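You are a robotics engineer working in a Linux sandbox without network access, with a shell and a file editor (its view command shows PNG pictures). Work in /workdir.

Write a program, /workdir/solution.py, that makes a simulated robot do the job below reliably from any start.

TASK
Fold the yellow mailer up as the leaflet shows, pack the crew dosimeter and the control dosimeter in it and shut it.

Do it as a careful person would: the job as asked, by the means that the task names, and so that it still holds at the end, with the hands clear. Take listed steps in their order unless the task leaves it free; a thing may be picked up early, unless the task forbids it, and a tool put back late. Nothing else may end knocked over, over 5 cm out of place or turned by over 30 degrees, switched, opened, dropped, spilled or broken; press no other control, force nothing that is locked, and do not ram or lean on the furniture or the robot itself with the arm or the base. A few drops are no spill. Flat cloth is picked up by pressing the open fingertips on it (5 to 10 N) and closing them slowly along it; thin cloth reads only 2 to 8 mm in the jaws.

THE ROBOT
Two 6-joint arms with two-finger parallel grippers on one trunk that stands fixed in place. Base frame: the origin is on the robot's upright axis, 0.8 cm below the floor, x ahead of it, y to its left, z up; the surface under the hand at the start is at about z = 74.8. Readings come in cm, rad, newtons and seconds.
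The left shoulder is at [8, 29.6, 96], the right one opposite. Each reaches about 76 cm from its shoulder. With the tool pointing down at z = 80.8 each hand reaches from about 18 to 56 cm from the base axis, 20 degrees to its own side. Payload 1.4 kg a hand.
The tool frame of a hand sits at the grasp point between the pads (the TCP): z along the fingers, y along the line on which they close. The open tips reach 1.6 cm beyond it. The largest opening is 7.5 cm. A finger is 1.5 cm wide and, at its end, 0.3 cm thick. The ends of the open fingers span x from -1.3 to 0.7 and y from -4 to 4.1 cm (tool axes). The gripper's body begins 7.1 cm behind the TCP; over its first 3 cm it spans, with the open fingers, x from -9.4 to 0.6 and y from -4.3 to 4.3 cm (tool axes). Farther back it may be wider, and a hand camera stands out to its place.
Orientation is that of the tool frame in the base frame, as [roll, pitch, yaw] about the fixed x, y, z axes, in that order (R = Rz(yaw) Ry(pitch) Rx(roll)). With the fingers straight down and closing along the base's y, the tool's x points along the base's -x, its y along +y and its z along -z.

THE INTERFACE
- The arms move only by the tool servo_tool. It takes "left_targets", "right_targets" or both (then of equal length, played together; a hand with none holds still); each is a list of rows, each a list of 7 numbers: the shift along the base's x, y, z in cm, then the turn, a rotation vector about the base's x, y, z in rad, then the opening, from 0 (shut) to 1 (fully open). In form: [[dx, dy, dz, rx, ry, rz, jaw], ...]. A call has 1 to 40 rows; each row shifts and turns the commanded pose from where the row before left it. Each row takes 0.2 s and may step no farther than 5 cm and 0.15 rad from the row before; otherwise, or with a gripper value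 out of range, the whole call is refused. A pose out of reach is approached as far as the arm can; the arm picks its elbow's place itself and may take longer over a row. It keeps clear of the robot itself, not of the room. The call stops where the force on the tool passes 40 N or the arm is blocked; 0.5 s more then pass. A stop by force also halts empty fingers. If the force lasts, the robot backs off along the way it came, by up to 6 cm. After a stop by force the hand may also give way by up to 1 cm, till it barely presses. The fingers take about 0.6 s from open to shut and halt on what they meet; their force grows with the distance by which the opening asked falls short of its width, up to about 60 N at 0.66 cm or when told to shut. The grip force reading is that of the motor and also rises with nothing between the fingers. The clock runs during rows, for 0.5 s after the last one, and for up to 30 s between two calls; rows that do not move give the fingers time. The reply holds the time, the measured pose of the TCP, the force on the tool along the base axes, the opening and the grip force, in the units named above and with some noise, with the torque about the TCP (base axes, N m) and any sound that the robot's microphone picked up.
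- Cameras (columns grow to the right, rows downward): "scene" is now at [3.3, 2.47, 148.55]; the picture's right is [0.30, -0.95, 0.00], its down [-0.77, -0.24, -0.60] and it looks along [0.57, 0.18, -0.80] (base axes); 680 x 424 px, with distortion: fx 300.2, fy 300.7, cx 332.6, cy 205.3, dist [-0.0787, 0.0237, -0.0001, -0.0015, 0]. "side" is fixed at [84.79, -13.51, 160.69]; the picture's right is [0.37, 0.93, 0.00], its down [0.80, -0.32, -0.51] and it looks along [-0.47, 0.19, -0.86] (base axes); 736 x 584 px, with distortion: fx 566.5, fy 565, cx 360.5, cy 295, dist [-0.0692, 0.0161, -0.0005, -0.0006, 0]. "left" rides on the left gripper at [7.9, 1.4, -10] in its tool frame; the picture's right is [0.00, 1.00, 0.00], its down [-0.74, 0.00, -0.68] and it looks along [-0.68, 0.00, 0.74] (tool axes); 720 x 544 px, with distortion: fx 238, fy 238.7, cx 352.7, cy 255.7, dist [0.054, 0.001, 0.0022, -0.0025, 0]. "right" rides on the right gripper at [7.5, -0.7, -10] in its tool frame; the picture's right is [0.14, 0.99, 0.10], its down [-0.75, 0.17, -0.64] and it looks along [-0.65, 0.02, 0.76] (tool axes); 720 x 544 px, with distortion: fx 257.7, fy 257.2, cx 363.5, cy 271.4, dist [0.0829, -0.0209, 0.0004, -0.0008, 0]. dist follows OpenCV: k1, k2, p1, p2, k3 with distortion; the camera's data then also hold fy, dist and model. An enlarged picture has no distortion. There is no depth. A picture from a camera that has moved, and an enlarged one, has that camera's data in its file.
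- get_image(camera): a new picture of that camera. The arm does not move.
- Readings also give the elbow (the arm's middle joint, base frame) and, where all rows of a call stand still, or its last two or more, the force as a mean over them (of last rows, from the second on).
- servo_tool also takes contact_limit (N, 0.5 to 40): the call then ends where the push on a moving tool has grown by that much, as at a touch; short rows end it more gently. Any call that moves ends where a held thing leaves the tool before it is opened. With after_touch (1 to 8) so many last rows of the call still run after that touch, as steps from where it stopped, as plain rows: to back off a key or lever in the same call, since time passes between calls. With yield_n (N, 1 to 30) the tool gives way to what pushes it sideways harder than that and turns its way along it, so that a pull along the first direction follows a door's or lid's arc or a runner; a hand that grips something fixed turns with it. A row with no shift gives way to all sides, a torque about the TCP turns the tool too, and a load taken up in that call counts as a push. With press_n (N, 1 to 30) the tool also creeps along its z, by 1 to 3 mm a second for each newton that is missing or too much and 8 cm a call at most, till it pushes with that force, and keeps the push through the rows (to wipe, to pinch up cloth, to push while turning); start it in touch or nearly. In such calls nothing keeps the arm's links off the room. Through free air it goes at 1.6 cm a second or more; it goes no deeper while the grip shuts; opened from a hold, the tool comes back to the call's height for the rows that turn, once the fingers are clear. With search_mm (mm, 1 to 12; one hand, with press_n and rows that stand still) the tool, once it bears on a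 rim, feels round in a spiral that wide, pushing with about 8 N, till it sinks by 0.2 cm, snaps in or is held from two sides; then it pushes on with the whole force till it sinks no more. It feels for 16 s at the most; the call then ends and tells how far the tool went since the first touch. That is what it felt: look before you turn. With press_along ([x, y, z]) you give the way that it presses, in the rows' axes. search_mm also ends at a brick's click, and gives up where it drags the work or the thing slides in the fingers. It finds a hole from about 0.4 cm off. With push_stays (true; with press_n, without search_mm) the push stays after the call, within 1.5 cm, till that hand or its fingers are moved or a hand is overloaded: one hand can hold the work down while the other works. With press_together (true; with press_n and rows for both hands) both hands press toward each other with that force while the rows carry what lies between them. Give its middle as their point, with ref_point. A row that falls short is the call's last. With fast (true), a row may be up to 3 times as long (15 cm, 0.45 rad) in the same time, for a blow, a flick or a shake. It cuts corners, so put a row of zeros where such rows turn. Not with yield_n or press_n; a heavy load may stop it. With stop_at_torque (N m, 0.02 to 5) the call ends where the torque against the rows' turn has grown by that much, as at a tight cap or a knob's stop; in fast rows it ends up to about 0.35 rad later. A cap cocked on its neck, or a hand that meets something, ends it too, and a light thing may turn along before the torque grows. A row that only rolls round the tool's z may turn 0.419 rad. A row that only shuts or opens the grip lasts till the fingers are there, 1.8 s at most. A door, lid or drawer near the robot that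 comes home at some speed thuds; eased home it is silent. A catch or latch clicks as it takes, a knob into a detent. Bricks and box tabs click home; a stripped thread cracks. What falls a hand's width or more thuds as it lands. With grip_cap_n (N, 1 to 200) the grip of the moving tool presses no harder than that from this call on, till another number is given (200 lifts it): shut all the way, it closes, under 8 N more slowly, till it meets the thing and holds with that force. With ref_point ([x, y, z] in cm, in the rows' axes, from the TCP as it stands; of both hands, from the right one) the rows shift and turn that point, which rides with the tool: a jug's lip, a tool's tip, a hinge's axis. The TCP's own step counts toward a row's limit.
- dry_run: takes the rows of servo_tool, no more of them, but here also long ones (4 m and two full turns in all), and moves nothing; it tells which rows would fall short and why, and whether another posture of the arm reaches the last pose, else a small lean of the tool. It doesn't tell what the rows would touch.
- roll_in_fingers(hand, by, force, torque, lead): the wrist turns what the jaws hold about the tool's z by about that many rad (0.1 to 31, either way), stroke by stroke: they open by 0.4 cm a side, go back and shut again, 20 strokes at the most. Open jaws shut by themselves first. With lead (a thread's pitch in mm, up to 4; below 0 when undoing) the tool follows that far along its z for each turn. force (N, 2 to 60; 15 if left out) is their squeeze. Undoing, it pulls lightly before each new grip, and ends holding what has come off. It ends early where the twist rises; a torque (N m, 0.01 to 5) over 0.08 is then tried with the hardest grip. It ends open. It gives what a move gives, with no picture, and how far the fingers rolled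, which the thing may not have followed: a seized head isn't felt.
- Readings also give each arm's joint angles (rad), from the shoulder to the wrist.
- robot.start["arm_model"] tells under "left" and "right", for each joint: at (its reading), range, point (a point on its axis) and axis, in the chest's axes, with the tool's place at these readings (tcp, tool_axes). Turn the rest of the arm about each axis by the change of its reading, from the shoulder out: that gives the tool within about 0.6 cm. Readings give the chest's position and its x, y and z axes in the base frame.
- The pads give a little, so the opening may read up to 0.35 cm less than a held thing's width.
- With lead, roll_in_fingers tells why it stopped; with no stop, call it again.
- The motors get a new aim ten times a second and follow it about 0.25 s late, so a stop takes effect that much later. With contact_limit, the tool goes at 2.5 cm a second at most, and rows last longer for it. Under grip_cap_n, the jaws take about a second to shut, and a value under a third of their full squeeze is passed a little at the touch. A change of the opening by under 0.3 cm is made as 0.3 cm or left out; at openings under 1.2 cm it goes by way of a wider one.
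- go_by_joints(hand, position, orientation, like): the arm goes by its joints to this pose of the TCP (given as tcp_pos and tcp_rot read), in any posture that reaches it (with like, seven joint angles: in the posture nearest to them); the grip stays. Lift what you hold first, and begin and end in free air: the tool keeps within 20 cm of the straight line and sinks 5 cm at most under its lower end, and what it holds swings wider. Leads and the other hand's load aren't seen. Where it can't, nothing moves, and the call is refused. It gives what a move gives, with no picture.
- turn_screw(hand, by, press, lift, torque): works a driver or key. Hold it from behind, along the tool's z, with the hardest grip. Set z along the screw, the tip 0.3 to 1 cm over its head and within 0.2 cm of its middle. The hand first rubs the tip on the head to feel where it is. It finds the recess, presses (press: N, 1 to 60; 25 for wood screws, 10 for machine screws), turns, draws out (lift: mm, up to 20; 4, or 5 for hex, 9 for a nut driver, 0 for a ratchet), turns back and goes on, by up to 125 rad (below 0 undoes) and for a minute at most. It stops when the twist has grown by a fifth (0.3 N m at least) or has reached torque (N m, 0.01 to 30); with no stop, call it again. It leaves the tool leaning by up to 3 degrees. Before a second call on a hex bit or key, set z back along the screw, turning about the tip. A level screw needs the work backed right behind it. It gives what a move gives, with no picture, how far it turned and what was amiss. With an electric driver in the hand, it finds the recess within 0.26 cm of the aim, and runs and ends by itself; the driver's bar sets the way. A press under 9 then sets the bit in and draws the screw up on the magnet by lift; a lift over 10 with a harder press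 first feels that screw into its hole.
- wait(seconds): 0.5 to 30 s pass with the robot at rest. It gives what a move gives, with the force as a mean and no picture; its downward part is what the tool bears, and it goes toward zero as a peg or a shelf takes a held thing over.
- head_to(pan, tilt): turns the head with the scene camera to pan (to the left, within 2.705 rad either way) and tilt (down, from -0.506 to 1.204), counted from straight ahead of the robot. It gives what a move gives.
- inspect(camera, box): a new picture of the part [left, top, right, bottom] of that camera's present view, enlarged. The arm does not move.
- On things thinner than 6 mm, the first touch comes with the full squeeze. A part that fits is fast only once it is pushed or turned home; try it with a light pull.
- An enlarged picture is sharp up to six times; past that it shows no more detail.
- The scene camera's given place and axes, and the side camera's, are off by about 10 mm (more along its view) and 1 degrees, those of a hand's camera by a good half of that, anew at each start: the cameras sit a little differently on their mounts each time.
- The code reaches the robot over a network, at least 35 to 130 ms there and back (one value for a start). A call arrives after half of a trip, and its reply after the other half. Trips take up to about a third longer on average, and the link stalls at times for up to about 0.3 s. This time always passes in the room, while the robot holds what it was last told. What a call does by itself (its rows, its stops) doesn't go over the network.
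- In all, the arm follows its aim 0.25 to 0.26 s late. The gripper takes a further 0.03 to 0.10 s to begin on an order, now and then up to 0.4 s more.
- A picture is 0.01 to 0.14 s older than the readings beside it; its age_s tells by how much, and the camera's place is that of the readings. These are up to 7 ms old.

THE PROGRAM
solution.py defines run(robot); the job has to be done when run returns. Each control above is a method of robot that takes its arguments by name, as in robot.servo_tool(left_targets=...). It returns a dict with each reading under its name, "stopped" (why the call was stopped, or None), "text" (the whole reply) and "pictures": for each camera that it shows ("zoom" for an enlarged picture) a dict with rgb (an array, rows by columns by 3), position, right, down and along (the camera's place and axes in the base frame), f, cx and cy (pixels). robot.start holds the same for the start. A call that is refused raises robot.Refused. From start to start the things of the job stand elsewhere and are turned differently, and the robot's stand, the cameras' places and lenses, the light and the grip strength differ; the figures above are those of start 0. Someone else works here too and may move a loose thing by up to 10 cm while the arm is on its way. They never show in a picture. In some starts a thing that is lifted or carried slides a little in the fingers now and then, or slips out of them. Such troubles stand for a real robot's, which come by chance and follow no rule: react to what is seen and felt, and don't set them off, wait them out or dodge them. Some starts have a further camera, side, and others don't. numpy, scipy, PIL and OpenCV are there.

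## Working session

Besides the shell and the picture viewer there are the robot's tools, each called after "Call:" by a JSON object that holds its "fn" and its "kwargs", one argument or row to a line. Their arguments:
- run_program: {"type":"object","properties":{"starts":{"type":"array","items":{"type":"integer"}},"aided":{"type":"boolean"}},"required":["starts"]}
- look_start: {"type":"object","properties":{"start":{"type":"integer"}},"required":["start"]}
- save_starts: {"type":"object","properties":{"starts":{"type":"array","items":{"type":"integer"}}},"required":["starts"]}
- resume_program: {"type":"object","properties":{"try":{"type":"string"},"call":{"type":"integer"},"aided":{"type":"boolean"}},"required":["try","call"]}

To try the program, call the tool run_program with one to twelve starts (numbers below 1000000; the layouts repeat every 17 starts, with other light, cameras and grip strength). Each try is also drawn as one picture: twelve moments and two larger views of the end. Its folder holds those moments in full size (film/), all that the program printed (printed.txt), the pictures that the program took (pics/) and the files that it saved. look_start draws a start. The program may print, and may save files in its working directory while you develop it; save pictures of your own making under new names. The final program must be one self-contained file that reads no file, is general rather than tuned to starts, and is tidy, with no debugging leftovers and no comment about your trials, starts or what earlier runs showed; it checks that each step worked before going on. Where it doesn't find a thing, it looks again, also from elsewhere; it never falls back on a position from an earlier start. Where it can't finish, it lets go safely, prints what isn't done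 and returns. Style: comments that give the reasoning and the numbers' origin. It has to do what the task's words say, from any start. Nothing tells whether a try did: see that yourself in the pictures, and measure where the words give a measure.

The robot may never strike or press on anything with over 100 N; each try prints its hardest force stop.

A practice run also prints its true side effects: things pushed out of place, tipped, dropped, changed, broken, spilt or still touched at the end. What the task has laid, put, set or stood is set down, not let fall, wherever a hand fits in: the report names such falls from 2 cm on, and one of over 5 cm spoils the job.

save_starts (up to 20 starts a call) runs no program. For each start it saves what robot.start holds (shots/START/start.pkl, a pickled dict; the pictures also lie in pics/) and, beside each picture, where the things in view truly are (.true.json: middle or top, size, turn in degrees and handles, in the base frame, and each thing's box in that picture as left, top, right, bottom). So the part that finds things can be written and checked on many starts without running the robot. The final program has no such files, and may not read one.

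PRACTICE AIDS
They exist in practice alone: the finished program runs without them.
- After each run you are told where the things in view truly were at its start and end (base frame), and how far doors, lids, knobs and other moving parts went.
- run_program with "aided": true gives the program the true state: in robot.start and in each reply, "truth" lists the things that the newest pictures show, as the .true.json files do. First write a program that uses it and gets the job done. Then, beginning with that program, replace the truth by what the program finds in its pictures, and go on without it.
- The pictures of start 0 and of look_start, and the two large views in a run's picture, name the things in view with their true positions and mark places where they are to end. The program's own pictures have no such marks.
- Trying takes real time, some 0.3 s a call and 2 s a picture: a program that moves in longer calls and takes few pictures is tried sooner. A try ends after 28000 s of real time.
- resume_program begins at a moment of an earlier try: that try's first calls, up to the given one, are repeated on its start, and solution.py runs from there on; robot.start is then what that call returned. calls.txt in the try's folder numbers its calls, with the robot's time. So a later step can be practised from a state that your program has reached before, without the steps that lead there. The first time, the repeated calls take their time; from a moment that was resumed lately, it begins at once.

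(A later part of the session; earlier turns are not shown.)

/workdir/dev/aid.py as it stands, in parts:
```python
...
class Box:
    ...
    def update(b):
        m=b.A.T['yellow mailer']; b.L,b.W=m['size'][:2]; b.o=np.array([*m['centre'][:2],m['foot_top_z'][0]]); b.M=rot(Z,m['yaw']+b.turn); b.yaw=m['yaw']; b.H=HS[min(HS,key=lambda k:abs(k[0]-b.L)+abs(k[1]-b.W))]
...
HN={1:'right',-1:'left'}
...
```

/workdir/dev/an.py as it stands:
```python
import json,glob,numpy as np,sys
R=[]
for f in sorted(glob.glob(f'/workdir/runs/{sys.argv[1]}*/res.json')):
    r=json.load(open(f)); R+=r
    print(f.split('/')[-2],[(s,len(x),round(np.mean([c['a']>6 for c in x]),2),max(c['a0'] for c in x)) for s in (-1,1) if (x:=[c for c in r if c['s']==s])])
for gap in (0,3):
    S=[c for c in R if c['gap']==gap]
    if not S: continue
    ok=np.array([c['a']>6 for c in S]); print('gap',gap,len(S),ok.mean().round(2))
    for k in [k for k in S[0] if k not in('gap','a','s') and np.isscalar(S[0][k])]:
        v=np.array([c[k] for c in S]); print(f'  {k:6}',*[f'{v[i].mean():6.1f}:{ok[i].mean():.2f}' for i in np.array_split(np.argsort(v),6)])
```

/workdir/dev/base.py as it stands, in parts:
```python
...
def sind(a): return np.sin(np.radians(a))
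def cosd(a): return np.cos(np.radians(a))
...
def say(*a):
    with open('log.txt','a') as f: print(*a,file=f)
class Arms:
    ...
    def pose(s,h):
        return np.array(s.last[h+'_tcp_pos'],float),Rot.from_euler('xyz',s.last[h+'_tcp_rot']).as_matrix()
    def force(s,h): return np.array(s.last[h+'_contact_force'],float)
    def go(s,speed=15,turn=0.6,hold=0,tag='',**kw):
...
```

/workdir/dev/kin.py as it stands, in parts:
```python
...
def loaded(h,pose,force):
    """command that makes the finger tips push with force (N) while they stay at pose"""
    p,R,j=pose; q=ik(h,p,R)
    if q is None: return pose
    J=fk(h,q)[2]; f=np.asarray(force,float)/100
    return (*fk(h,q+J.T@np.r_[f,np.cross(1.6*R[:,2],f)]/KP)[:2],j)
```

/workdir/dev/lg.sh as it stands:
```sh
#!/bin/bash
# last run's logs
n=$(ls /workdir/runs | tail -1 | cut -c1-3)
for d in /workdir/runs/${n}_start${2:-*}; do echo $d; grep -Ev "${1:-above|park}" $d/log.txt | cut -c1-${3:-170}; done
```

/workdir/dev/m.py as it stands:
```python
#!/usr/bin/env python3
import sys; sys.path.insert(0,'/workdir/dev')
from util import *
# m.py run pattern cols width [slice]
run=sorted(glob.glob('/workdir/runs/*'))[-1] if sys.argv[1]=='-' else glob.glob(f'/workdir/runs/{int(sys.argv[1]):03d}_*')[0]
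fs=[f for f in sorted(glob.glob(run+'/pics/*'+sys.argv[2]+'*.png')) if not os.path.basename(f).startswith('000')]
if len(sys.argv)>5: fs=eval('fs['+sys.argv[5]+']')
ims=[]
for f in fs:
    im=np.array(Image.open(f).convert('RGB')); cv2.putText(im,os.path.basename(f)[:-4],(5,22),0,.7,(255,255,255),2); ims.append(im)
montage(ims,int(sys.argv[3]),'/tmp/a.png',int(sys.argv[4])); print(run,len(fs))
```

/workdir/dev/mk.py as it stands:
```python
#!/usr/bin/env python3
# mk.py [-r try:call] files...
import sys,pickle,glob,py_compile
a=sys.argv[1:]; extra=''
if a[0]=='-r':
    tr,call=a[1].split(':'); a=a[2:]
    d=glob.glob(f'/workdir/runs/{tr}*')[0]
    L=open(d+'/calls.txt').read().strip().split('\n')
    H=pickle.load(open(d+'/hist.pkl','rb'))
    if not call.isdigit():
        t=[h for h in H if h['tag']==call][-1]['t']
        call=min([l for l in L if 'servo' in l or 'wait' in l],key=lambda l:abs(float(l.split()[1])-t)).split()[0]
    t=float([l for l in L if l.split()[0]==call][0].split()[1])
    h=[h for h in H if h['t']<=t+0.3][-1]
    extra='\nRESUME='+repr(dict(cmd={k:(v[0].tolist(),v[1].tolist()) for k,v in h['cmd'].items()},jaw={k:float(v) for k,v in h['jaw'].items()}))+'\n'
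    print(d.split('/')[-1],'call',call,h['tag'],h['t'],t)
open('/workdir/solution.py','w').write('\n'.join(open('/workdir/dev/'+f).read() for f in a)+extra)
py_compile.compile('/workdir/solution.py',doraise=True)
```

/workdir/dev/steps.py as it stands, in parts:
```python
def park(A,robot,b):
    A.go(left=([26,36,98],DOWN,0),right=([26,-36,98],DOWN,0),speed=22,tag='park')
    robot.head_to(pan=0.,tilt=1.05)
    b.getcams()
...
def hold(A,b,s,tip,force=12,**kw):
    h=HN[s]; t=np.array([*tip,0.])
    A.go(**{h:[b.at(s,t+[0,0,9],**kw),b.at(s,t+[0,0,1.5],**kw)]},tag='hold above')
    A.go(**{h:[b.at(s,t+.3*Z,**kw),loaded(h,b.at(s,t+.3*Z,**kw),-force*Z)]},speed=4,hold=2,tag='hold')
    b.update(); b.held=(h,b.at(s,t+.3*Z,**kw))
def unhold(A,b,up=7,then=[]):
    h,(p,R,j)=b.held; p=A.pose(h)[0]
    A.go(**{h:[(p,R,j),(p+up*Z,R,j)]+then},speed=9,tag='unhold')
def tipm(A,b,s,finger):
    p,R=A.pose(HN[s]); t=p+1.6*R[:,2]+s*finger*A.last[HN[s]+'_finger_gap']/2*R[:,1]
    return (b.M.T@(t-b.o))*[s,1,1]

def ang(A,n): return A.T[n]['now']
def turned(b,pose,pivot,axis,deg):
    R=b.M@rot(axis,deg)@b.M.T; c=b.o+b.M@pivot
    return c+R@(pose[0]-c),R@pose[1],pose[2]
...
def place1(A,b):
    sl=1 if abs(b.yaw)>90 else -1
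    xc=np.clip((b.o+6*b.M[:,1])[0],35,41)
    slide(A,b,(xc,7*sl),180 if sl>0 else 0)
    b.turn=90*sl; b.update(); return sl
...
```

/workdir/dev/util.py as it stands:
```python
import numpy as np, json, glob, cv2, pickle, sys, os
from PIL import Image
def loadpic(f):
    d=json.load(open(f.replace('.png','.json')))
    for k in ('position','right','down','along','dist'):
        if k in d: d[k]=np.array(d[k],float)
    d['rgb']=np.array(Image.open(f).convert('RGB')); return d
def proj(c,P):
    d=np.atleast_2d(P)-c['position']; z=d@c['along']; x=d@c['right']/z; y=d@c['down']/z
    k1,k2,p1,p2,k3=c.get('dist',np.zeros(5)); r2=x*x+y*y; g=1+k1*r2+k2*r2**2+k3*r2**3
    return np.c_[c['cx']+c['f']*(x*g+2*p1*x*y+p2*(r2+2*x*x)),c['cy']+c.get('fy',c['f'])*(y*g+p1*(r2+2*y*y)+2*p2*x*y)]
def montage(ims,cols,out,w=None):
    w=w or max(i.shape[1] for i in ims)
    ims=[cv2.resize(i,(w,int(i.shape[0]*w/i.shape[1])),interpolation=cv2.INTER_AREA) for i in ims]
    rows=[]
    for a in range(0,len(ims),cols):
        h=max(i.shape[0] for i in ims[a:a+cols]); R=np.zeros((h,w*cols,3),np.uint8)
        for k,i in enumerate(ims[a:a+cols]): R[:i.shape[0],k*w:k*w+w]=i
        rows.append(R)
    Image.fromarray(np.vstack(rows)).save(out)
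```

Call:
{"fn": "run_program", "kwargs": {
  "starts": [1,4],
  "aided": true
}}

```text
start 1: the program ran to its end; ended at 60 s after 34 calls; force stops 1, the hardest at 40 N; side effects: the hand isn't clear of cm control; picture: runs/033_start1/film.png
truly, at the start (base frame, cm): yellow mailer middle [34.0, 6.8, 74.6], turned 158.0 degrees; crew dosimeter middle [48.6, 28.5, 75.5], turned -20.0 degrees; yellow mailer inside top [33.8, 6.4, 74.7], turned 158.0 degrees; control dosimeter middle [38.6, -32.6, 75.5], turned -73.0 degrees; yellow mailer lid middle [27.6, -9.3, 74.6], turned to -0.0 degrees (shut 90.0, open 0.0); yellow mailer front wall middle [37.1, 14.8, 74.6], turned to 0.0 degrees (shut 90.0, open 0.0); yellow mailer left lid wing middle [36.0, -12.9, 74.6], turned to 0.0 degrees (shut 90.0, open 0.0); yellow mailer back wall middle [30.7, -1.3, 74.6], turned to -0.0 degrees (shut 90.0, open 0.0); yellow mailer right front ear middle [27.6, 18.5, 74.6], turned to -0.0 degrees (shut 90.0, open 0.0); yellow mailer left back ear middle [40.3, -5.0, 74.6], turned to 0.0 degrees (shut 90.0, open 0.0); yellow mailer tuck flap middle [24.5, -17.0, 74.6], turned to -0.0 degrees (shut 90.0, open 0.0); yellow mailer right lid wing middle [19.0, -6.2, 74.6], turned to 0.0 degrees (shut 90.0, open 0.0); yellow mailer right outer wall middle [24.0, 10.7, 74.6], turned to -0.0 degrees (shut 90.0, open 0.0); yellow mailer left front ear middle [46.6, 10.9, 74.6], turned to -0.0 degrees (shut 90.0, open 0.0); yellow mailer right wall top middle [21.3, 11.8, 74.6], turned to -0.0 degrees (shut 90.0, open 0.0); yellow mailer right back ear middle [21.3, 2.6, 74.6], turned to 0.0 degrees (shut 90.0, open 0.0)
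truly, at the end (base frame, cm): yellow mailer middle [34.6, 7.4, 74.7], turned 176.0 degrees; crew dosimeter middle [48.6, 28.5, 75.5], turned -20.0 degrees; yellow mailer inside top [34.6, 7.0, 74.8], turned 176.0 degrees; control dosimeter middle [38.6, -32.6, 75.5], turned -73.0 degrees; yellow mailer tuck flap middle [32.9, -18.0, 75.9], turned to 0.2 degrees (shut 90.0, open 0.0); yellow mailer front wall middle [35.2, 16.1, 74.7], turned to 0.0 degrees (shut 90.0, open 0.0); yellow mailer right outer wall middle [24.0, 8.2, 74.7], turned to 0.0 degrees (shut 90.0, open 0.0); yellow mailer left outer wall middle [45.3, 6.7, 74.7], turned to 0.0 degrees (shut 90.0, open 0.0); yellow mailer right front ear middle [25.0, 16.7, 74.7], turned to 0.0 degrees (shut 90.0, open 0.0); yellow mailer left front ear middle [45.5, 15.2, 74.7], turned to 0.0 degrees (shut 90.0, open 0.0); yellow mailer back wall middle [34.0, -1.2, 74.7], turned to -0.0 degrees (shut 90.0, open 0.0); yellow mailer lid middle [33.4, -9.8, 75.2], turned to 5.2 degrees (shut 90.0, open 0.0); yellow mailer right wall top middle [21.0, 8.4, 74.7], turned to -0.0 degrees (shut 90.0, open 0.0); yellow mailer left wall top middle [48.2, 6.5, 74.7], turned to -0.0 degrees (shut 90.0, open 0.0); yellow mailer left lid wing middle [42.5, -10.7, 75.2], turned to 0.1 degrees (shut 90.0, open 0.0); yellow mailer right lid wing middle [24.3, -9.4, 75.2], turned to 0.0 degrees (shut 90.0, open 0.0)
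truly, parts that move: yellow mailer lid turns from 90 (shut) to 0 (open) degrees: -0 at the start, -0 to 26.5 on the way, 5.2 at the end; yellow mailer front wall turns from 90 (shut) to 0 (open) degrees: 0 at the start, 0 to 0 on the way, 0 at the end; yellow mailer left lid wing turns from 90 (shut) to 0 (open) degrees: 0 at the start, 0 to 0.1 on the way, 0.1 at the end; yellow mailer back wall turns from 90 (shut) to 0 (open) degrees: -0 at the start, -0 to -0 on the way, -0 at the end; yellow mailer right front ear turns from 90 (shut) to 0 (open) degrees: -0 at the start, -0 to -0 on the way, 0 at the end; yellow mailer left back ear turns from 90 (shut) to 0 (open) degrees: 0 at the start, 0 to 0 on the way, 0 at the end; yellow mailer tuck flap turns from 90 (shut) to 0 (open) degrees: -0 at the start, -0.2 to 7.3 on the way, 0.2 at the end; yellow mailer right lid wing turns from 90 (shut) to 0 (open) degrees: 0 at the start, 0 to 0 on the way, 0 at the end
HALT under ['stops so far: 1, the hardest at 40 N', 'stopped in row 14 (right hand): the force on the tool passed its limit at 40 N (the readings are from after the stop); the commanded pose is now the measured one']

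start 4: the program ran to its end; ended at 67 s after 41 calls; force stops 0; side effects: cm box is still touched; picture: runs/033_start4/film.png
truly, at the start (base frame, cm): yellow mailer middle [34.5, 8.2, 73.1], turned 167.0 degrees; crew dosimeter middle [39.2, 33.5, 74.0], turned 178.0 degrees; yellow mailer inside top [34.4, 7.7, 73.2], turned 167.0 degrees; control dosimeter middle [24.7, -35.6, 74.0], turned 143.0 degrees; yellow mailer lid middle [30.3, -9.6, 73.1], turned to 0.0 degrees (shut 90.0, open 0.0); yellow mailer left lid wing middle [39.1, -12.0, 73.1], turned to 0.0 degrees (shut 90.0, open 0.0); yellow mailer back wall middle [32.4, -0.8, 73.1], turned to -0.0 degrees (shut 90.0, open 0.0); yellow mailer tuck flap middle [28.3, -18.1, 73.1], turned to -0.0 degrees (shut 90.0, open 0.0); yellow mailer right lid wing middle [21.3, -7.8, 73.1], turned to 0.0 degrees (shut 90.0, open 0.0); yellow mailer left back ear middle [42.5, -3.0, 73.1], turned to 0.0 degrees (shut 90.0, open 0.0); yellow mailer right back ear middle [22.3, 1.8, 73.1], turned to 0.0 degrees (shut 90.0, open 0.0); yellow mailer left outer wall middle [44.8, 5.7, 73.1], turned to 0.0 degrees (shut 90.0, open 0.0); yellow mailer left wall top middle [47.8, 5.0, 73.1], turned to 0.0 degrees (shut 90.0, open 0.0); yellow mailer right outer wall middle [24.1, 10.6, 73.1], turned to -0.0 degrees (shut 90.0, open 0.0); yellow mailer left inner wall middle [50.8, 4.3, 73.1], turned to 0.0 degrees (shut 90.0, open 0.0); yellow mailer right wall top middle [21.1, 11.3, 73.1], turned to -0.0 degrees (shut 90.0, open 0.0)
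truly, at the end (base frame, cm): yellow mailer middle [35.0, 7.6, 73.1], turned 179.0 degrees; crew dosimeter middle [39.2, 33.5, 74.0], turned 178.0 degrees; yellow mailer inside top [35.0, 7.1, 73.2], turned 179.0 degrees; control dosimeter middle [24.7, -35.6, 74.0], turned 143.0 degrees; yellow mailer front wall middle [35.2, 16.7, 73.2], turned to 0.0 degrees (shut 90.0, open 0.0); yellow mailer right front ear middle [24.8, 16.8, 73.2], turned to 0.0 degrees (shut 90.0, open 0.0); yellow mailer right outer wall middle [24.3, 7.8, 73.2], turned to 0.0 degrees (shut 90.0, open 0.0); yellow mailer left front ear middle [45.5, 16.3, 73.2], turned to 0.0 degrees (shut 90.0, open 0.0); yellow mailer left outer wall middle [45.6, 7.3, 73.2], turned to 0.1 degrees (shut 90.0, open 0.0); yellow mailer tuck flap middle [34.5, -13.4, 87.6], turned to 1.3 degrees (shut 90.0, open 0.0); yellow mailer back wall middle [34.8, -1.1, 74.8], turned to 35.1 degrees (shut 90.0, open 0.0); yellow mailer right wall top middle [21.2, 7.9, 73.2], turned to -0.0 degrees (shut 90.0, open 0.0); yellow mailer left wall top middle [48.7, 7.2, 73.2], turned to -0.0 degrees (shut 90.0, open 0.0); yellow mailer lid middle [34.6, -7.6, 81.1], turned to 13.1 degrees (shut 90.0, open 0.0); yellow mailer right back ear middle [24.4, -0.7, 74.7], turned to 0.0 degrees (shut 90.0, open 0.0); yellow mailer left back ear middle [45.1, -1.2, 74.7], turned to 0.0 degrees (shut 90.0, open 0.0)
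truly, parts that move: yellow mailer lid turns from 90 (shut) to 0 (open) degrees: 0 at the start, 0 to 32.6 on the way, 13.1 at the end; yellow mailer left lid wing turns from 90 (shut) to 0 (open) degrees: 0 at the start, 0 to 0 on the way, 0 at the end; yellow mailer back wall turns from 90 (shut) to 0 (open) degrees: -0 at the start, -0 to 89 on the way, 35.1 at the end; yellow mailer tuck flap turns from 90 (shut) to 0 (open) degrees: -0 at the start, -0 to 6.8 on the way, 1.3 at the end; yellow mailer right lid wing turns from 90 (shut) to 0 (open) degrees: 0 at the start, 0 to 0 on the way, 0 at the end; yellow mailer left back ear turns from 90 (shut) to 0 (open) degrees: 0 at the start, 0 to 0 on the way, 0 at the end; yellow mailer right back ear turns from 90 (shut) to 0 (open) degrees: 0 at the start, 0 to 0 on the way, 0 at the end; yellow mailer left outer wall turns from 90 (shut) to 0 (open) degrees: 0 at the start, 0 to 0.1 on the way, 0.1 at the end
```

```bash
cd /workdir && dev/lg.sh 'park|slid|tips|placed|above' '*' 150; dev/m.py - zoom 3 450
```

```text
/workdir/runs/033_start1
29.1 hold | l e[ 1.7 -3.   3.9] F[-1.  0. 12.] g0.0 :: [34.7, 7.3, 74.7] 176/0 
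33.0 edge push | r e[-1.2 -3.1  0.2] F[ 0. -7.  4.] g0.0 :: [34.7, 7.3, 74.7] 176/0 
   contact [-0.1 -0.1  0. ]
34.2 edge up | r e[-0.8 -2.1 -0. ] F[-2. -4. -1.] g0.0 :: [34.7, 7.3, 74.7] 176/0 lid=6 tuck=3
35.2 edge up | r e[-0.8 -2.   0.5] F[-1. -4. -0.] g0.0 :: [34.7, 7.3, 74.7] 176/0 lid=13 tuck=6
36.2 edge up | r e[-0.2 -0.6  0.4] F[-1. -1. -0.] g0.0 :: [34.7, 7.3, 74.7] 176/0 
37.3 edge up | r e[ 0.  -0.   0.1] F[-0.  0. -0.] g0.0 :: [34.7, 7.3, 74.7] 176/0 
39.7 edge off | r e[-0.  -0.  -0.1] F[0. 0. 0.] g0.0 :: [34.7, 7.3, 74.7] 176/0 
43.5 edge push | r e[-1.1 -3.2  0.2] F[-0. -6.  1.] g0.0 :: [34.7, 7.3, 74.7] 176/0 
   contact [-0. -0.  0.]
44.7 edge up | r e[-0.9 -2.1 -0.1] F[-2. -4. -1.] g0.0 :: [34.7, 7.3, 74.7] 176/0 lid=7 tuck=2
45.7 edge up | r e[-0.9 -2.   0.4] F[-2. -4.  0.] g0.0 :: [34.7, 7.3, 74.7] 176/0 lid=14 tuck=6
46.8 edge up | r e[-0.8 -2.   0.6] F[-2. -5.  2.] g0.0 :: [34.7, 7.3, 74.7] 176/0 lid=20 tuck=7
47.8 edge up | r e[-0.8 -2.   0.8] F[-1. -4.  1.] g0.0 :: [34.7, 7.3, 74.7] 176/0 lid=26 tuck=7
50.2 edge off | r e[-0.1 -0.   0.1] F[ 1.  1. -1.] g0.0 :: [34.7, 7.3, 74.7] 176/0 lid=5
51.8 unhold | l e[-0.2 -0.  -0.2] F[ 1. -1. -1.] g0.0 :: [34.6, 7.3, 74.6] 176/0 lid=5
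56.4 hold | l e[ 1.  -2.2  3.3] F[-2.  0. 12.] g0.0 :: [34.6, 7.3, 74.6] 176/0 lid=5
59.7 under | r e[0. 0. 0.] F[-1.  1.  0.] g0.0 stops so far: 1, the hardest at 40 N stopped in row 14 (right hand): the force on the tool passed its l
/workdir/runs/033_start4
23.8 hold | l e[ 1.7 -2.9  3.4] F[-1.  0. 12.] g0.0 :: [34.8, 7.1, 73.2] 178/0 
27.5 edge push | r e[-0.8 -2.6  0.1] F[-0. -6.  1.] g0.0 :: [34.8, 7.1, 73.2] 178/0 
   contact [-0.6  0.  -0.1]
28.7 edge up | r e[-0.8 -2.  -0.2] F[ 2. -3. -1.] g0.0 :: [34.8, 7.1, 73.2] 178/0 lid=6 tuck=3
29.6 edge up | r e[-0.9 -1.8  0.1] F[ 0. -4.  0.] g0.0 :: [34.8, 7.1, 73.2] 178/0 lid=12 tuck=6
30.6 edge up | r e[-0.6 -1.4  0.5] F[-1. -1.  0.] g0.0 :: [34.8, 7.1, 73.2] 178/0 lid=2
31.6 edge up | r e[-0.2 -0.   0.2] F[-0. -1.  1.] g0.0 :: [34.8, 7.1, 73.2] 178/0 lid=2
34.0 edge off | r e[-0.2 -0.1 -0.2] F[ 1. -0. -0.] g0.0 :: [34.8, 7.1, 73.2] 178/0 lid=2
37.7 edge push | r e[-0.9 -2.8  0. ] F[ 0. -6.  0.] g0.0 :: [34.8, 7.1, 73.2] 178/0 lid=2
   contact [-0.4 -0.1 -0.2]
38.9 edge up | r e[-0.8 -2.  -0.2] F[ 1. -3. -1.] g0.0 :: [34.8, 7.1, 73.2] 178/0 lid=8
39.8 edge up | r e[-0.9 -1.9  0. ] F[-2. -4.  1.] g0.0 :: [34.8, 7.1, 73.2] 178/0 lid=14 tuck=4
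40.8 edge up | r e[-0.9 -1.7  0.4] F[-0. -3.  1.] g0.0 :: [34.8, 7.1, 73.2] 178/0 lid=21 tuck=7
41.8 edge up | r e[-1.  -1.7  0.6] F[-1. -4.  2.] g0.0 :: [34.8, 7.1, 73.2] 178/0 lid=28 tuck=7
44.1 edge off | r e[-0.3 -0.1 -0.2] F[ 0. -0.  0.] g0.0 :: [34.8, 7.1, 73.2] 178/0 lid=5
45.7 unhold | l e[-0.1 -0.  -0.2] F[ 0. -0. -1.] g0.0 :: [34.8, 7.1, 73.2] 178/0 lid=5
50.3 hold | l e[ 1.  -2.   2.6] F[-0.  0. 10.] g0.0 :: [34.8, 7.1, 73.1] 178/0 lid=5
53.8 under | r e[ 0.2 -0.6  0.1] F[ 1. -5.  2.] g0.0 :: [34.8, 7.1, 73.1] 178/0 lid=9
55.1 B 10 | r e[-0.1 -0.6 -0.3] F[-0. -4.  0.] g0.0 :: [34.8, 7.1, 73.1] 178/0 B=2 lid=18 tuck=2
56.7 B 25 | r e[ 0.1 -0.2 -0.1] F[ 1. -2. -2.] g0.0 :: [35.0, 7.6, 73.1] 179/0 B=9 lid=25 tuck=4
58.3 B 45 | r e[-0.2 -0.3 -0.3] F[ 0. -1. -2.] g0.0 :: [35.0, 7.6, 73.2] 179/0 B=20 lid=33
59.9 B 65 | r e[-0.1 -0.3 -0.4] F[ 1. -2. -0.] g0.0 :: [35.0, 7.6, 73.1] 179/0 B=41 lid=31
61.2 B 85 | r e[-0.2 -0.3 -0.3] F[-3. -2.  0.] g0.0 :: [35.0, 7.6, 73.1] 179/0 B=65 lid=27
62.6 B 105 | r e[-0.1 -0.3  0.1] F[-1. -1.  1.] g0.0 :: [35.0, 7.6, 73.1] 179/0 B=89 lid=24
67.3 free | r e[0. 0. 0.] F[ 2. -2. -2.] g0.0 :: [35.0, 7.6, 73.1] 179/0 B=35 lid=13
/workdir/runs/033_start4 3
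```

```bash
cd /workdir/dev && cp e9.py e10.py
cat > e9.py <<'E'
def main(robot):
    A=Arms(robot); b=Box(A)
    park(A,robot,b)
    sl=place1(A,b); L,W,H=b.L,b.W,b.H; rng=np.random.default_rng(int(A.last['t']*1000+A.last['left_tcp_pos'][0]*100)); s=-sl; h=HN[s]
    A.go(left=b.at(-1,(14,0,9),lean=10),right=b.at(1,(14,0,9),lean=10),tag='placed')
    for name,v,file in (('front wall',-2.6,'res.json'),('left front ear',L/2+2.5,'ear.json')):
      hold(A,b,-s,(W/2-3.5,v),lean=32,force=16); res=[]
      A.go(**{HN[-s]:loaded(HN[-s],b.held[1],-16*Z+2*s*b.M[:,0])},speed=4,tag='ff')
      for _ in range(40):
        U=rng.uniform
        c=dict(gap=0,l0=U(-16,2),ratio=U(0,1),d=U(2,6),f=U(4.5,11),az=U(-25,25),pitch=U(-8,8),side=U(-2.5,2.5))
        b.update(); l0=c['l0']
        if name=='front wall':
            e=np.array([W/2+H,v,0]); n=-X; arc=lambda a:t+H*((1-cosd(a))*n+sind(a)*Z)
            at=lambda t,a=0:b.at(s,t,lean=l0-a*c['ratio'],pitch=c['pitch'],spin=c['az'])
        else:
            c['f']=U(3,8); c['ch']=ch=int(rng.integers(2)); r=(2.2,4.3)[ch]
            e=np.array([W/2+H-(.3,1.15)[ch],L/2-.22+r,0]); n=-np.array([cosd(30*ch),sind(30*ch),0]); arc=lambda a:t+r*((cosd(a)-1)*Y+sind(a)*Z)
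            def at(t,a=0):
                p,R,j=b.at(s,t,lean=l0,pitch=c['pitch'],spin=c['az'],az=-30*ch); return turned(b,(p,R,j),t*[s,1,1],X,a*c['ratio'])
        N=b.M@(n*[s,1,1]); S=np.cross(Z,N)*c['side']
        try:
          A.go(**{h:[at(e-1.2*n+1.2*Z)]},tag='edge above')
          A.go(**{h:[loaded(h,at(e-1.2*n),-3*Z),loaded(h,at(e+.8*n),-3*Z+3*N),loaded(h,at(e+.8*n),-c['d']*Z+4*N)]},speed=4,turn=.2,tag='edge push')
          t=tipm(A,b,s,-1); c['t0']=c['t1']=(t-e).tolist(); c['a0']=ang(A,name); c['F1']=A.force(h).tolist()
          A.go(**{h:[loaded(h,at(t),-c['d']*Z+c['f']*N)]+[loaded(h,at(arc(k*13),k*13),c['f']*N+S+k*Z) for k in (0,.33,.66,1)]},speed=5,turn=.7,tag='step')
          c['t2']=(tipm(A,b,s,-1)-e).tolist(); c['a']=ang(A,name); c['F2']=A.force(h).tolist(); c['s']=s; res.append(c)
        except Halt as ex: say('halt',c)
        A.go(**{h:[(A.pose(h)[0]+.5*Z,A.pose(h)[1]),at(e-1.5*n+2*Z)]},speed=8,tag='edge off'); A.hist=A.hist[-1:]
        if ang(A,name)>2: A.go(**{h:[at(e+n+2*Z),at(e+n-.5*Z),at(e+n+2*Z)]},speed=8,tag='flat')
        json.dump(res,open(file,'w'))
      A.go(**{h:b.at(s,(16,5,6),lean=10)}); unhold(A,b,3)
E
./mk.py base.py kin.py aid.py steps.py e9.py; sed -i "s#\*/res.json')#*/{sys.argv[2]}.json')#; s/c\['a'\]>6/c['a']>c['a0']+4/g; s/np.argsort(v),6/np.argsort(v),5/" an.py
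```

```text
(no output)
```

Call:
{"fn": "run_program", "kwargs": {
  "starts": [1,21,38],
  "aided": true
}}

```text
start 1: the program ran to its end; ended at 692 s after 376 calls; force stops 0; side effects: none; picture: runs/034_start1/film.png
truly, at the start (base frame, cm): yellow mailer middle [34.0, 6.8, 74.6], turned 158.0 degrees; crew dosimeter middle [48.6, 28.5, 75.5], turned -20.0 degrees; yellow mailer inside top [33.8, 6.4, 74.7], turned 158.0 degrees; control dosimeter middle [38.6, -32.6, 75.5], turned -73.0 degrees; yellow mailer lid middle [27.6, -9.3, 74.6], turned to -0.0 degrees (shut 90.0, open 0.0); yellow mailer front wall middle [37.1, 14.8, 74.6], turned to 0.0 degrees (shut 90.0, open 0.0); yellow mailer left lid wing middle [36.0, -12.9, 74.6], turned to 0.0 degrees (shut 90.0, open 0.0); yellow mailer back wall middle [30.7, -1.3, 74.6], turned to -0.0 degrees (shut 90.0, open 0.0); yellow mailer right front ear middle [27.6, 18.5, 74.6], turned to -0.0 degrees (shut 90.0, open 0.0); yellow mailer left back ear middle [40.3, -5.0, 74.6], turned to 0.0 degrees (shut 90.0, open 0.0); yellow mailer tuck flap middle [24.5, -17.0, 74.6], turned to -0.0 degrees (shut 90.0, open 0.0); yellow mailer right lid wing middle [19.0, -6.2, 74.6], turned to 0.0 degrees (shut 90.0, open 0.0); yellow mailer right outer wall middle [24.0, 10.7, 74.6], turned to -0.0 degrees (shut 90.0, open 0.0); yellow mailer left front ear middle [46.6, 10.9, 74.6], turned to -0.0 degrees (shut 90.0, open 0.0); yellow mailer right wall top middle [21.3, 11.8, 74.6], turned to -0.0 degrees (shut 90.0, open 0.0); yellow mailer right back ear middle [21.3, 2.6, 74.6], turned to 0.0 degrees (shut 90.0, open 0.0)
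truly, at the end (base frame, cm): yellow mailer middle [34.1, 5.0, 74.6], turned -177.0 degrees; crew dosimeter middle [48.6, 28.5, 75.5], turned -20.0 degrees; yellow mailer inside top [34.1, 4.6, 74.7], turned -177.0 degrees; control dosimeter middle [38.6, -32.6, 75.5], turned -73.0 degrees; yellow mailer left outer wall middle [44.7, 5.5, 74.6], turned to -0.0 degrees (shut 90.0, open 0.0); yellow mailer left wall top middle [47.7, 5.7, 74.7], turned to 0.2 degrees (shut 90.0, open 0.0); yellow mailer left back ear middle [44.7, -3.0, 74.7], turned to 1.3 degrees (shut 90.0, open 0.0); yellow mailer left inner wall middle [50.6, 5.8, 74.7], turned to 0.0 degrees (shut 90.0, open 0.0); yellow mailer left front ear middle [43.9, 14.0, 75.1], turned to 2.9 degrees (shut 90.0, open 0.0); yellow mailer front wall middle [33.6, 13.6, 75.0], turned to 6.4 degrees (shut 90.0, open 0.0); yellow mailer back wall middle [34.5, -3.7, 74.7], turned to 0.0 degrees (shut 90.0, open 0.0); yellow mailer left lid wing middle [44.0, -12.0, 74.7], turned to 1.3 degrees (shut 90.0, open 0.0); yellow mailer lid middle [34.9, -12.3, 74.7], turned to -0.0 degrees (shut 90.0, open 0.0); yellow mailer right front ear middle [23.4, 13.0, 74.9], turned to -0.0 degrees (shut 90.0, open 0.0); yellow mailer right outer wall middle [23.4, 4.5, 74.7], turned to 0.5 degrees (shut 90.0, open 0.0); yellow mailer right back ear middle [24.2, -4.0, 74.7], turned to -0.0 degrees (shut 90.0, open 0.0)
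truly, parts that move: yellow mailer lid turns from 90 (shut) to 0 (open) degrees: -0 at the start, -0 to 0.3 on the way, -0 at the end; yellow mailer front wall turns from 90 (shut) to 0 (open) degrees: 0 at the start, 0 to 28.2 on the way, 6.4 at the end; yellow mailer left lid wing turns from 90 (shut) to 0 (open) degrees: 0 at the start, 0 to 3.6 on the way, 1.3 at the end; yellow mailer back wall turns from 90 (shut) to 0 (open) degrees: -0 at the start, -0.1 to 2.2 on the way, 0 at the end; yellow mailer right front ear turns from 90 (shut) to 0 (open) degrees: -0 at the start, -0.1 to -0 on the way, -0 at the end; yellow mailer left back ear turns from 90 (shut) to 0 (open) degrees: 0 at the start, 0 to 10 on the way, 1.3 at the end; yellow mailer tuck flap turns from 90 (shut) to 0 (open) degrees: -0 at the start, -0 to -0 on the way, 0 at the end; yellow mailer right lid wing turns from 90 (shut) to 0 (open) degrees: 0 at the start, 0 to 0 on the way, 0 at the end

start 21: the program ran to its end; ended at 604 s after 342 calls; force stops 0; side effects: none; picture: runs/034_start21/film.png
truly, at the start (base frame, cm): yellow mailer middle [34.5, 8.2, 73.1], turned 167.0 degrees; crew dosimeter middle [39.2, 33.5, 74.0], turned 178.0 degrees; yellow mailer inside top [34.4, 7.7, 73.2], turned 167.0 degrees; control dosimeter middle [24.7, -35.6, 74.0], turned 143.0 degrees; yellow mailer front wall middle [36.6, 17.1, 73.1], turned to 0.0 degrees (shut 90.0, open 0.0); yellow mailer right front ear middle [26.5, 19.3, 73.1], turned to -0.0 degrees (shut 90.0, open 0.0); yellow mailer left front ear middle [46.6, 14.6, 73.1], turned to -0.0 degrees (shut 90.0, open 0.0); yellow mailer lid middle [30.3, -9.6, 73.1], turned to 0.0 degrees (shut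 90.0, open 0.0); yellow mailer right lid wing middle [21.3, -7.8, 73.1], turned to 0.0 degrees (shut 90.0, open 0.0); yellow mailer tuck flap middle [28.3, -18.1, 73.1], turned to -0.0 degrees (shut 90.0, open 0.0); yellow mailer right outer wall middle [24.1, 10.6, 73.1], turned to -0.0 degrees (shut 90.0, open 0.0); yellow mailer back wall middle [32.4, -0.8, 73.1], turned to -0.0 degrees (shut 90.0, open 0.0); yellow mailer right back ear middle [22.3, 1.8, 73.1], turned to 0.0 degrees (shut 90.0, open 0.0); yellow mailer left lid wing middle [39.1, -12.0, 73.1], turned to 0.0 degrees (shut 90.0, open 0.0); yellow mailer right wall top middle [21.1, 11.3, 73.1], turned to -0.0 degrees (shut 90.0, open 0.0); yellow mailer left outer wall middle [44.8, 5.7, 73.1], turned to 0.0 degrees (shut 90.0, open 0.0)
truly, at the end (base frame, cm): yellow mailer middle [33.5, 2.6, 73.2], turned -163.0 degrees; crew dosimeter middle [39.2, 33.5, 74.0], turned 178.0 degrees; yellow mailer inside top [33.7, 2.2, 73.3], turned -163.0 degrees; control dosimeter middle [24.7, -35.6, 74.0], turned 143.0 degrees; yellow mailer left outer wall middle [43.7, 5.8, 73.1], turned to -0.0 degrees (shut 90.0, open 0.0); yellow mailer left back ear middle [46.1, -2.9, 73.2], turned to 0.1 degrees (shut 90.0, open 0.0); yellow mailer left wall top middle [46.6, 6.7, 73.2], turned to 0.3 degrees (shut 90.0, open 0.0); yellow mailer left inner wall middle [49.5, 7.6, 73.2], turned to -0.0 degrees (shut 90.0, open 0.0); yellow mailer front wall middle [30.8, 11.3, 73.3], turned to 2.9 degrees (shut 90.0, open 0.0); yellow mailer left front ear middle [40.7, 14.3, 73.3], turned to 0.6 degrees (shut 90.0, open 0.0); yellow mailer back wall middle [36.3, -6.2, 73.2], turned to -0.0 degrees (shut 90.0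, open 0.0); yellow mailer left lid wing middle [47.8, -12.4, 73.2], turned to 0.0 degrees (shut 90.0, open 0.0); yellow mailer lid middle [39.0, -14.8, 73.1], turned to 0.0 degrees (shut 90.0, open 0.0); yellow mailer right front ear middle [20.9, 8.1, 73.3], turned to -0.0 degrees (shut 90.0, open 0.0); yellow mailer right back ear middle [26.3, -9.1, 73.1], turned to 0.0 degrees (shut 90.0, open 0.0); yellow mailer right outer wall middle [23.3, -0.6, 73.2], turned to 0.0 degrees (shut 90.0, open 0.0)
truly, parts that move: yellow mailer front wall turns from 90 (shut) to 0 (open) degrees: 0 at the start, 0 to 16.7 on the way, 2.9 at the end; yellow mailer right front ear turns from 90 (shut) to 0 (open) degrees: -0 at the start, -0 to -0 on the way, -0 at the end; yellow mailer left front ear turns from 90 (shut) to 0 (open) degrees: -0 at the start, -0.2 to 12.9 on the way, 0.6 at the end; yellow mailer lid turns from 90 (shut) to 0 (open) degrees: 0 at the start, 0 to 0 on the way, 0 at the end; yellow mailer right lid wing turns from 90 (shut) to 0 (open) degrees: 0 at the start, 0 to 0 on the way, 0 at the end; yellow mailer tuck flap turns from 90 (shut) to 0 (open) degrees: -0 at the start, -0 to -0 on the way, 0 at the end; yellow mailer right outer wall turns from 90 (shut) to 0 (open) degrees: -0 at the start, -0 to -0 on the way, 0 at the end; yellow mailer back wall turns from 90 (shut) to 0 (open) degrees: -0 at the start, -0 to -0 on the way, -0 at the end

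start 38: the program ran to its end; ended at 262 s after 156 calls; force stops 1, the hardest at 40 N; side effects: the hand isn't clear of cm box; picture: runs/034_start38/film.png
truly, at the start (base frame, cm): yellow mailer middle [34.5, 8.2, 73.1], turned 167.0 degrees; crew dosimeter middle [39.2, 33.5, 74.0], turned 178.0 degrees; yellow mailer inside top [34.4, 7.7, 73.2], turned 167.0 degrees; control dosimeter middle [24.7, -35.6, 74.0], turned 143.0 degrees; yellow mailer lid middle [30.3, -9.6, 73.1], turned to 0.0 degrees (shut 90.0, open 0.0); yellow mailer left lid wing middle [39.1, -12.0, 73.1], turned to 0.0 degrees (shut 90.0, open 0.0); yellow mailer tuck flap middle [28.3, -18.1, 73.1], turned to -0.0 degrees (shut 90.0, open 0.0); yellow mailer back wall middle [32.4, -0.8, 73.1], turned to -0.0 degrees (shut 90.0, open 0.0); yellow mailer right lid wing middle [21.3, -7.8, 73.1], turned to 0.0 degrees (shut 90.0, open 0.0); yellow mailer left back ear middle [42.5, -3.0, 73.1], turned to 0.0 degrees (shut 90.0, open 0.0); yellow mailer right back ear middle [22.3, 1.8, 73.1], turned to 0.0 degrees (shut 90.0, open 0.0); yellow mailer left outer wall middle [44.8, 5.7, 73.1], turned to 0.0 degrees (shut 90.0, open 0.0); yellow mailer left wall top middle [47.8, 5.0, 73.1], turned to 0.0 degrees (shut 90.0, open 0.0); yellow mailer right outer wall middle [24.1, 10.6, 73.1], turned to -0.0 degrees (shut 90.0, open 0.0); yellow mailer left inner wall middle [50.8, 4.3, 73.1], turned to 0.0 degrees (shut 90.0, open 0.0); yellow mailer right wall top middle [21.1, 11.3, 73.1], turned to -0.0 degrees (shut 90.0, open 0.0)
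truly, at the end (base frame, cm): yellow mailer middle [35.8, -3.6, 73.2], turned 177.0 degrees; crew dosimeter middle [39.2, 33.5, 74.0], turned 178.0 degrees; yellow mailer inside top [35.8, -4.0, 73.3], turned 177.0 degrees; control dosimeter middle [24.7, -35.6, 74.0], turned 143.0 degrees; yellow mailer front wall middle [36.3, 5.6, 73.2], turned to -0.0 degrees (shut 90.0, open 0.0); yellow mailer right front ear middle [26.0, 6.0, 73.2], turned to 1.1 degrees (shut 90.0, open 0.0); yellow mailer right outer wall middle [25.2, -3.0, 73.2], turned to -0.0 degrees (shut 90.0, open 0.0); yellow mailer right wall top middle [22.1, -2.9, 73.2], turned to 0.0 degrees (shut 90.0, open 0.0); yellow mailer left front ear middle [46.6, 5.0, 73.2], turned to 0.5 degrees (shut 90.0, open 0.0); yellow mailer left outer wall middle [46.5, -4.1, 73.2], turned to -0.0 degrees (shut 90.0, open 0.0); yellow mailer right inner wall middle [19.1, -2.7, 73.2], turned to 0.0 degrees (shut 90.0, open 0.0); yellow mailer back wall middle [35.4, -12.7, 73.2], turned to -0.0 degrees (shut 90.0, open 0.0); yellow mailer right back ear middle [25.1, -12.1, 73.2], turned to 0.1 degrees (shut 90.0, open 0.0); yellow mailer left wall top middle [49.6, -4.2, 73.2], turned to 0.0 degrees (shut 90.0, open 0.0); yellow mailer left back ear middle [45.7, -13.1, 73.2], turned to 0.0 degrees (shut 90.0, open 0.0); yellow mailer left inner wall middle [52.6, -4.4, 73.2], turned to 0.0 degrees (shut 90.0, open 0.0)
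truly, parts that move: yellow mailer lid turns from 90 (shut) to 0 (open) degrees: 0 at the start, 0 to 0 on the way, 0 at the end; yellow mailer left lid wing turns from 90 (shut) to 0 (open) degrees: 0 at the start, 0 to 0.1 on the way, 0.1 at the end; yellow mailer tuck flap turns from 90 (shut) to 0 (open) degrees: -0 at the start, -0 to -0 on the way, 0 at the end; yellow mailer back wall turns from 90 (shut) to 0 (open) degrees: -0 at the start, -0 to -0 on the way, -0 at the end; yellow mailer right lid wing turns from 90 (shut) to 0 (open) degrees: 0 at the start, 0 to 0 on the way, 0 at the end; yellow mailer left back ear turns from 90 (shut) to 0 (open) degrees: 0 at the start, 0 to 0 on the way, 0 at the end; yellow mailer right back ear turns from 90 (shut) to 0 (open) degrees: 0 at the start, 0 to 0.1 on the way, 0.1 at the end; yellow mailer left outer wall turns from 90 (shut) to 0 (open) degrees: 0 at the start, 0 to 0.1 on the way, -0 at the end
HALT edge off ['left hand out of reach, approached as far as the arm can: row 2 (row 2: the arm would meet the other arm; short by 0.2 cm and 0.105 rad)', 'stops so far: 1, the hardest at 40 N']
```

```bash
cd /workdir && python3 dev/an.py 034 res; python3 dev/an.py 034 ear
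```

```text
034_start1 [(-1, 40, np.float64(0.48), 8.1)]
034_start21 [(-1, 40, np.float64(0.32), 1.6)]
034_start38 [(-1, 31, np.float64(0.58), 0.3)]
gap 0 111 0.45
  l0      -13.6:0.39  -10.4:0.45   -6.3:0.64   -2.7:0.45    0.5:0.32
  ratio     0.1:0.61    0.3:0.50    0.5:0.32    0.7:0.45    0.9:0.36
  d         2.5:0.35    3.4:0.50    4.2:0.55    5.1:0.36    5.7:0.50
  f         5.1:0.43    6.1:0.36    7.6:0.50    8.9:0.36   10.3:0.59
  az      -19.7:0.30  -12.2:0.23   -4.5:0.64    6.4:0.59   17.0:0.50
  pitch    -6.4:0.26   -3.1:0.64   -0.4:0.45    2.5:0.59    5.9:0.32
  side     -2.0:0.26   -1.1:0.45   -0.1:0.64    0.8:0.45    1.9:0.45
  a0        0.0:0.17    0.0:0.27    0.0:0.36    0.1:0.64    4.0:0.82
034_start1 [(-1, 40, np.float64(0.85), 3.1)]
034_start21 [(-1, 40, np.float64(0.85), 1.0)]
gap 0 80 0.85
  l0      -13.5:0.69   -9.9:0.94   -7.8:0.81   -3.4:0.88    0.3:0.94
  ratio     0.1:0.56    0.3:0.81    0.5:1.00    0.7:0.88    0.9:1.00
  d         2.2:0.75    2.6:0.94    3.5:0.81    4.4:0.88    5.7:0.88
  f         3.9:0.81    4.8:0.81    5.8:0.94    6.6:0.88    7.4:0.81
  az      -20.0:0.94   -8.7:0.69    3.1:0.88   12.3:0.94   20.7:0.81
  pitch    -6.3:0.94   -3.3:0.81   -0.4:1.00    3.2:0.88    6.3:0.62
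  side     -1.9:0.75   -1.0:0.88   -0.0:0.88    1.2:0.88    2.2:0.88
  ch        0.0:0.81    0.0:0.75    0.1:0.94    1.0:0.88    1.0:0.88
  a0       -0.2:0.88   -0.0:0.81    0.4:0.94    1.0:0.75    2.9:0.88
```

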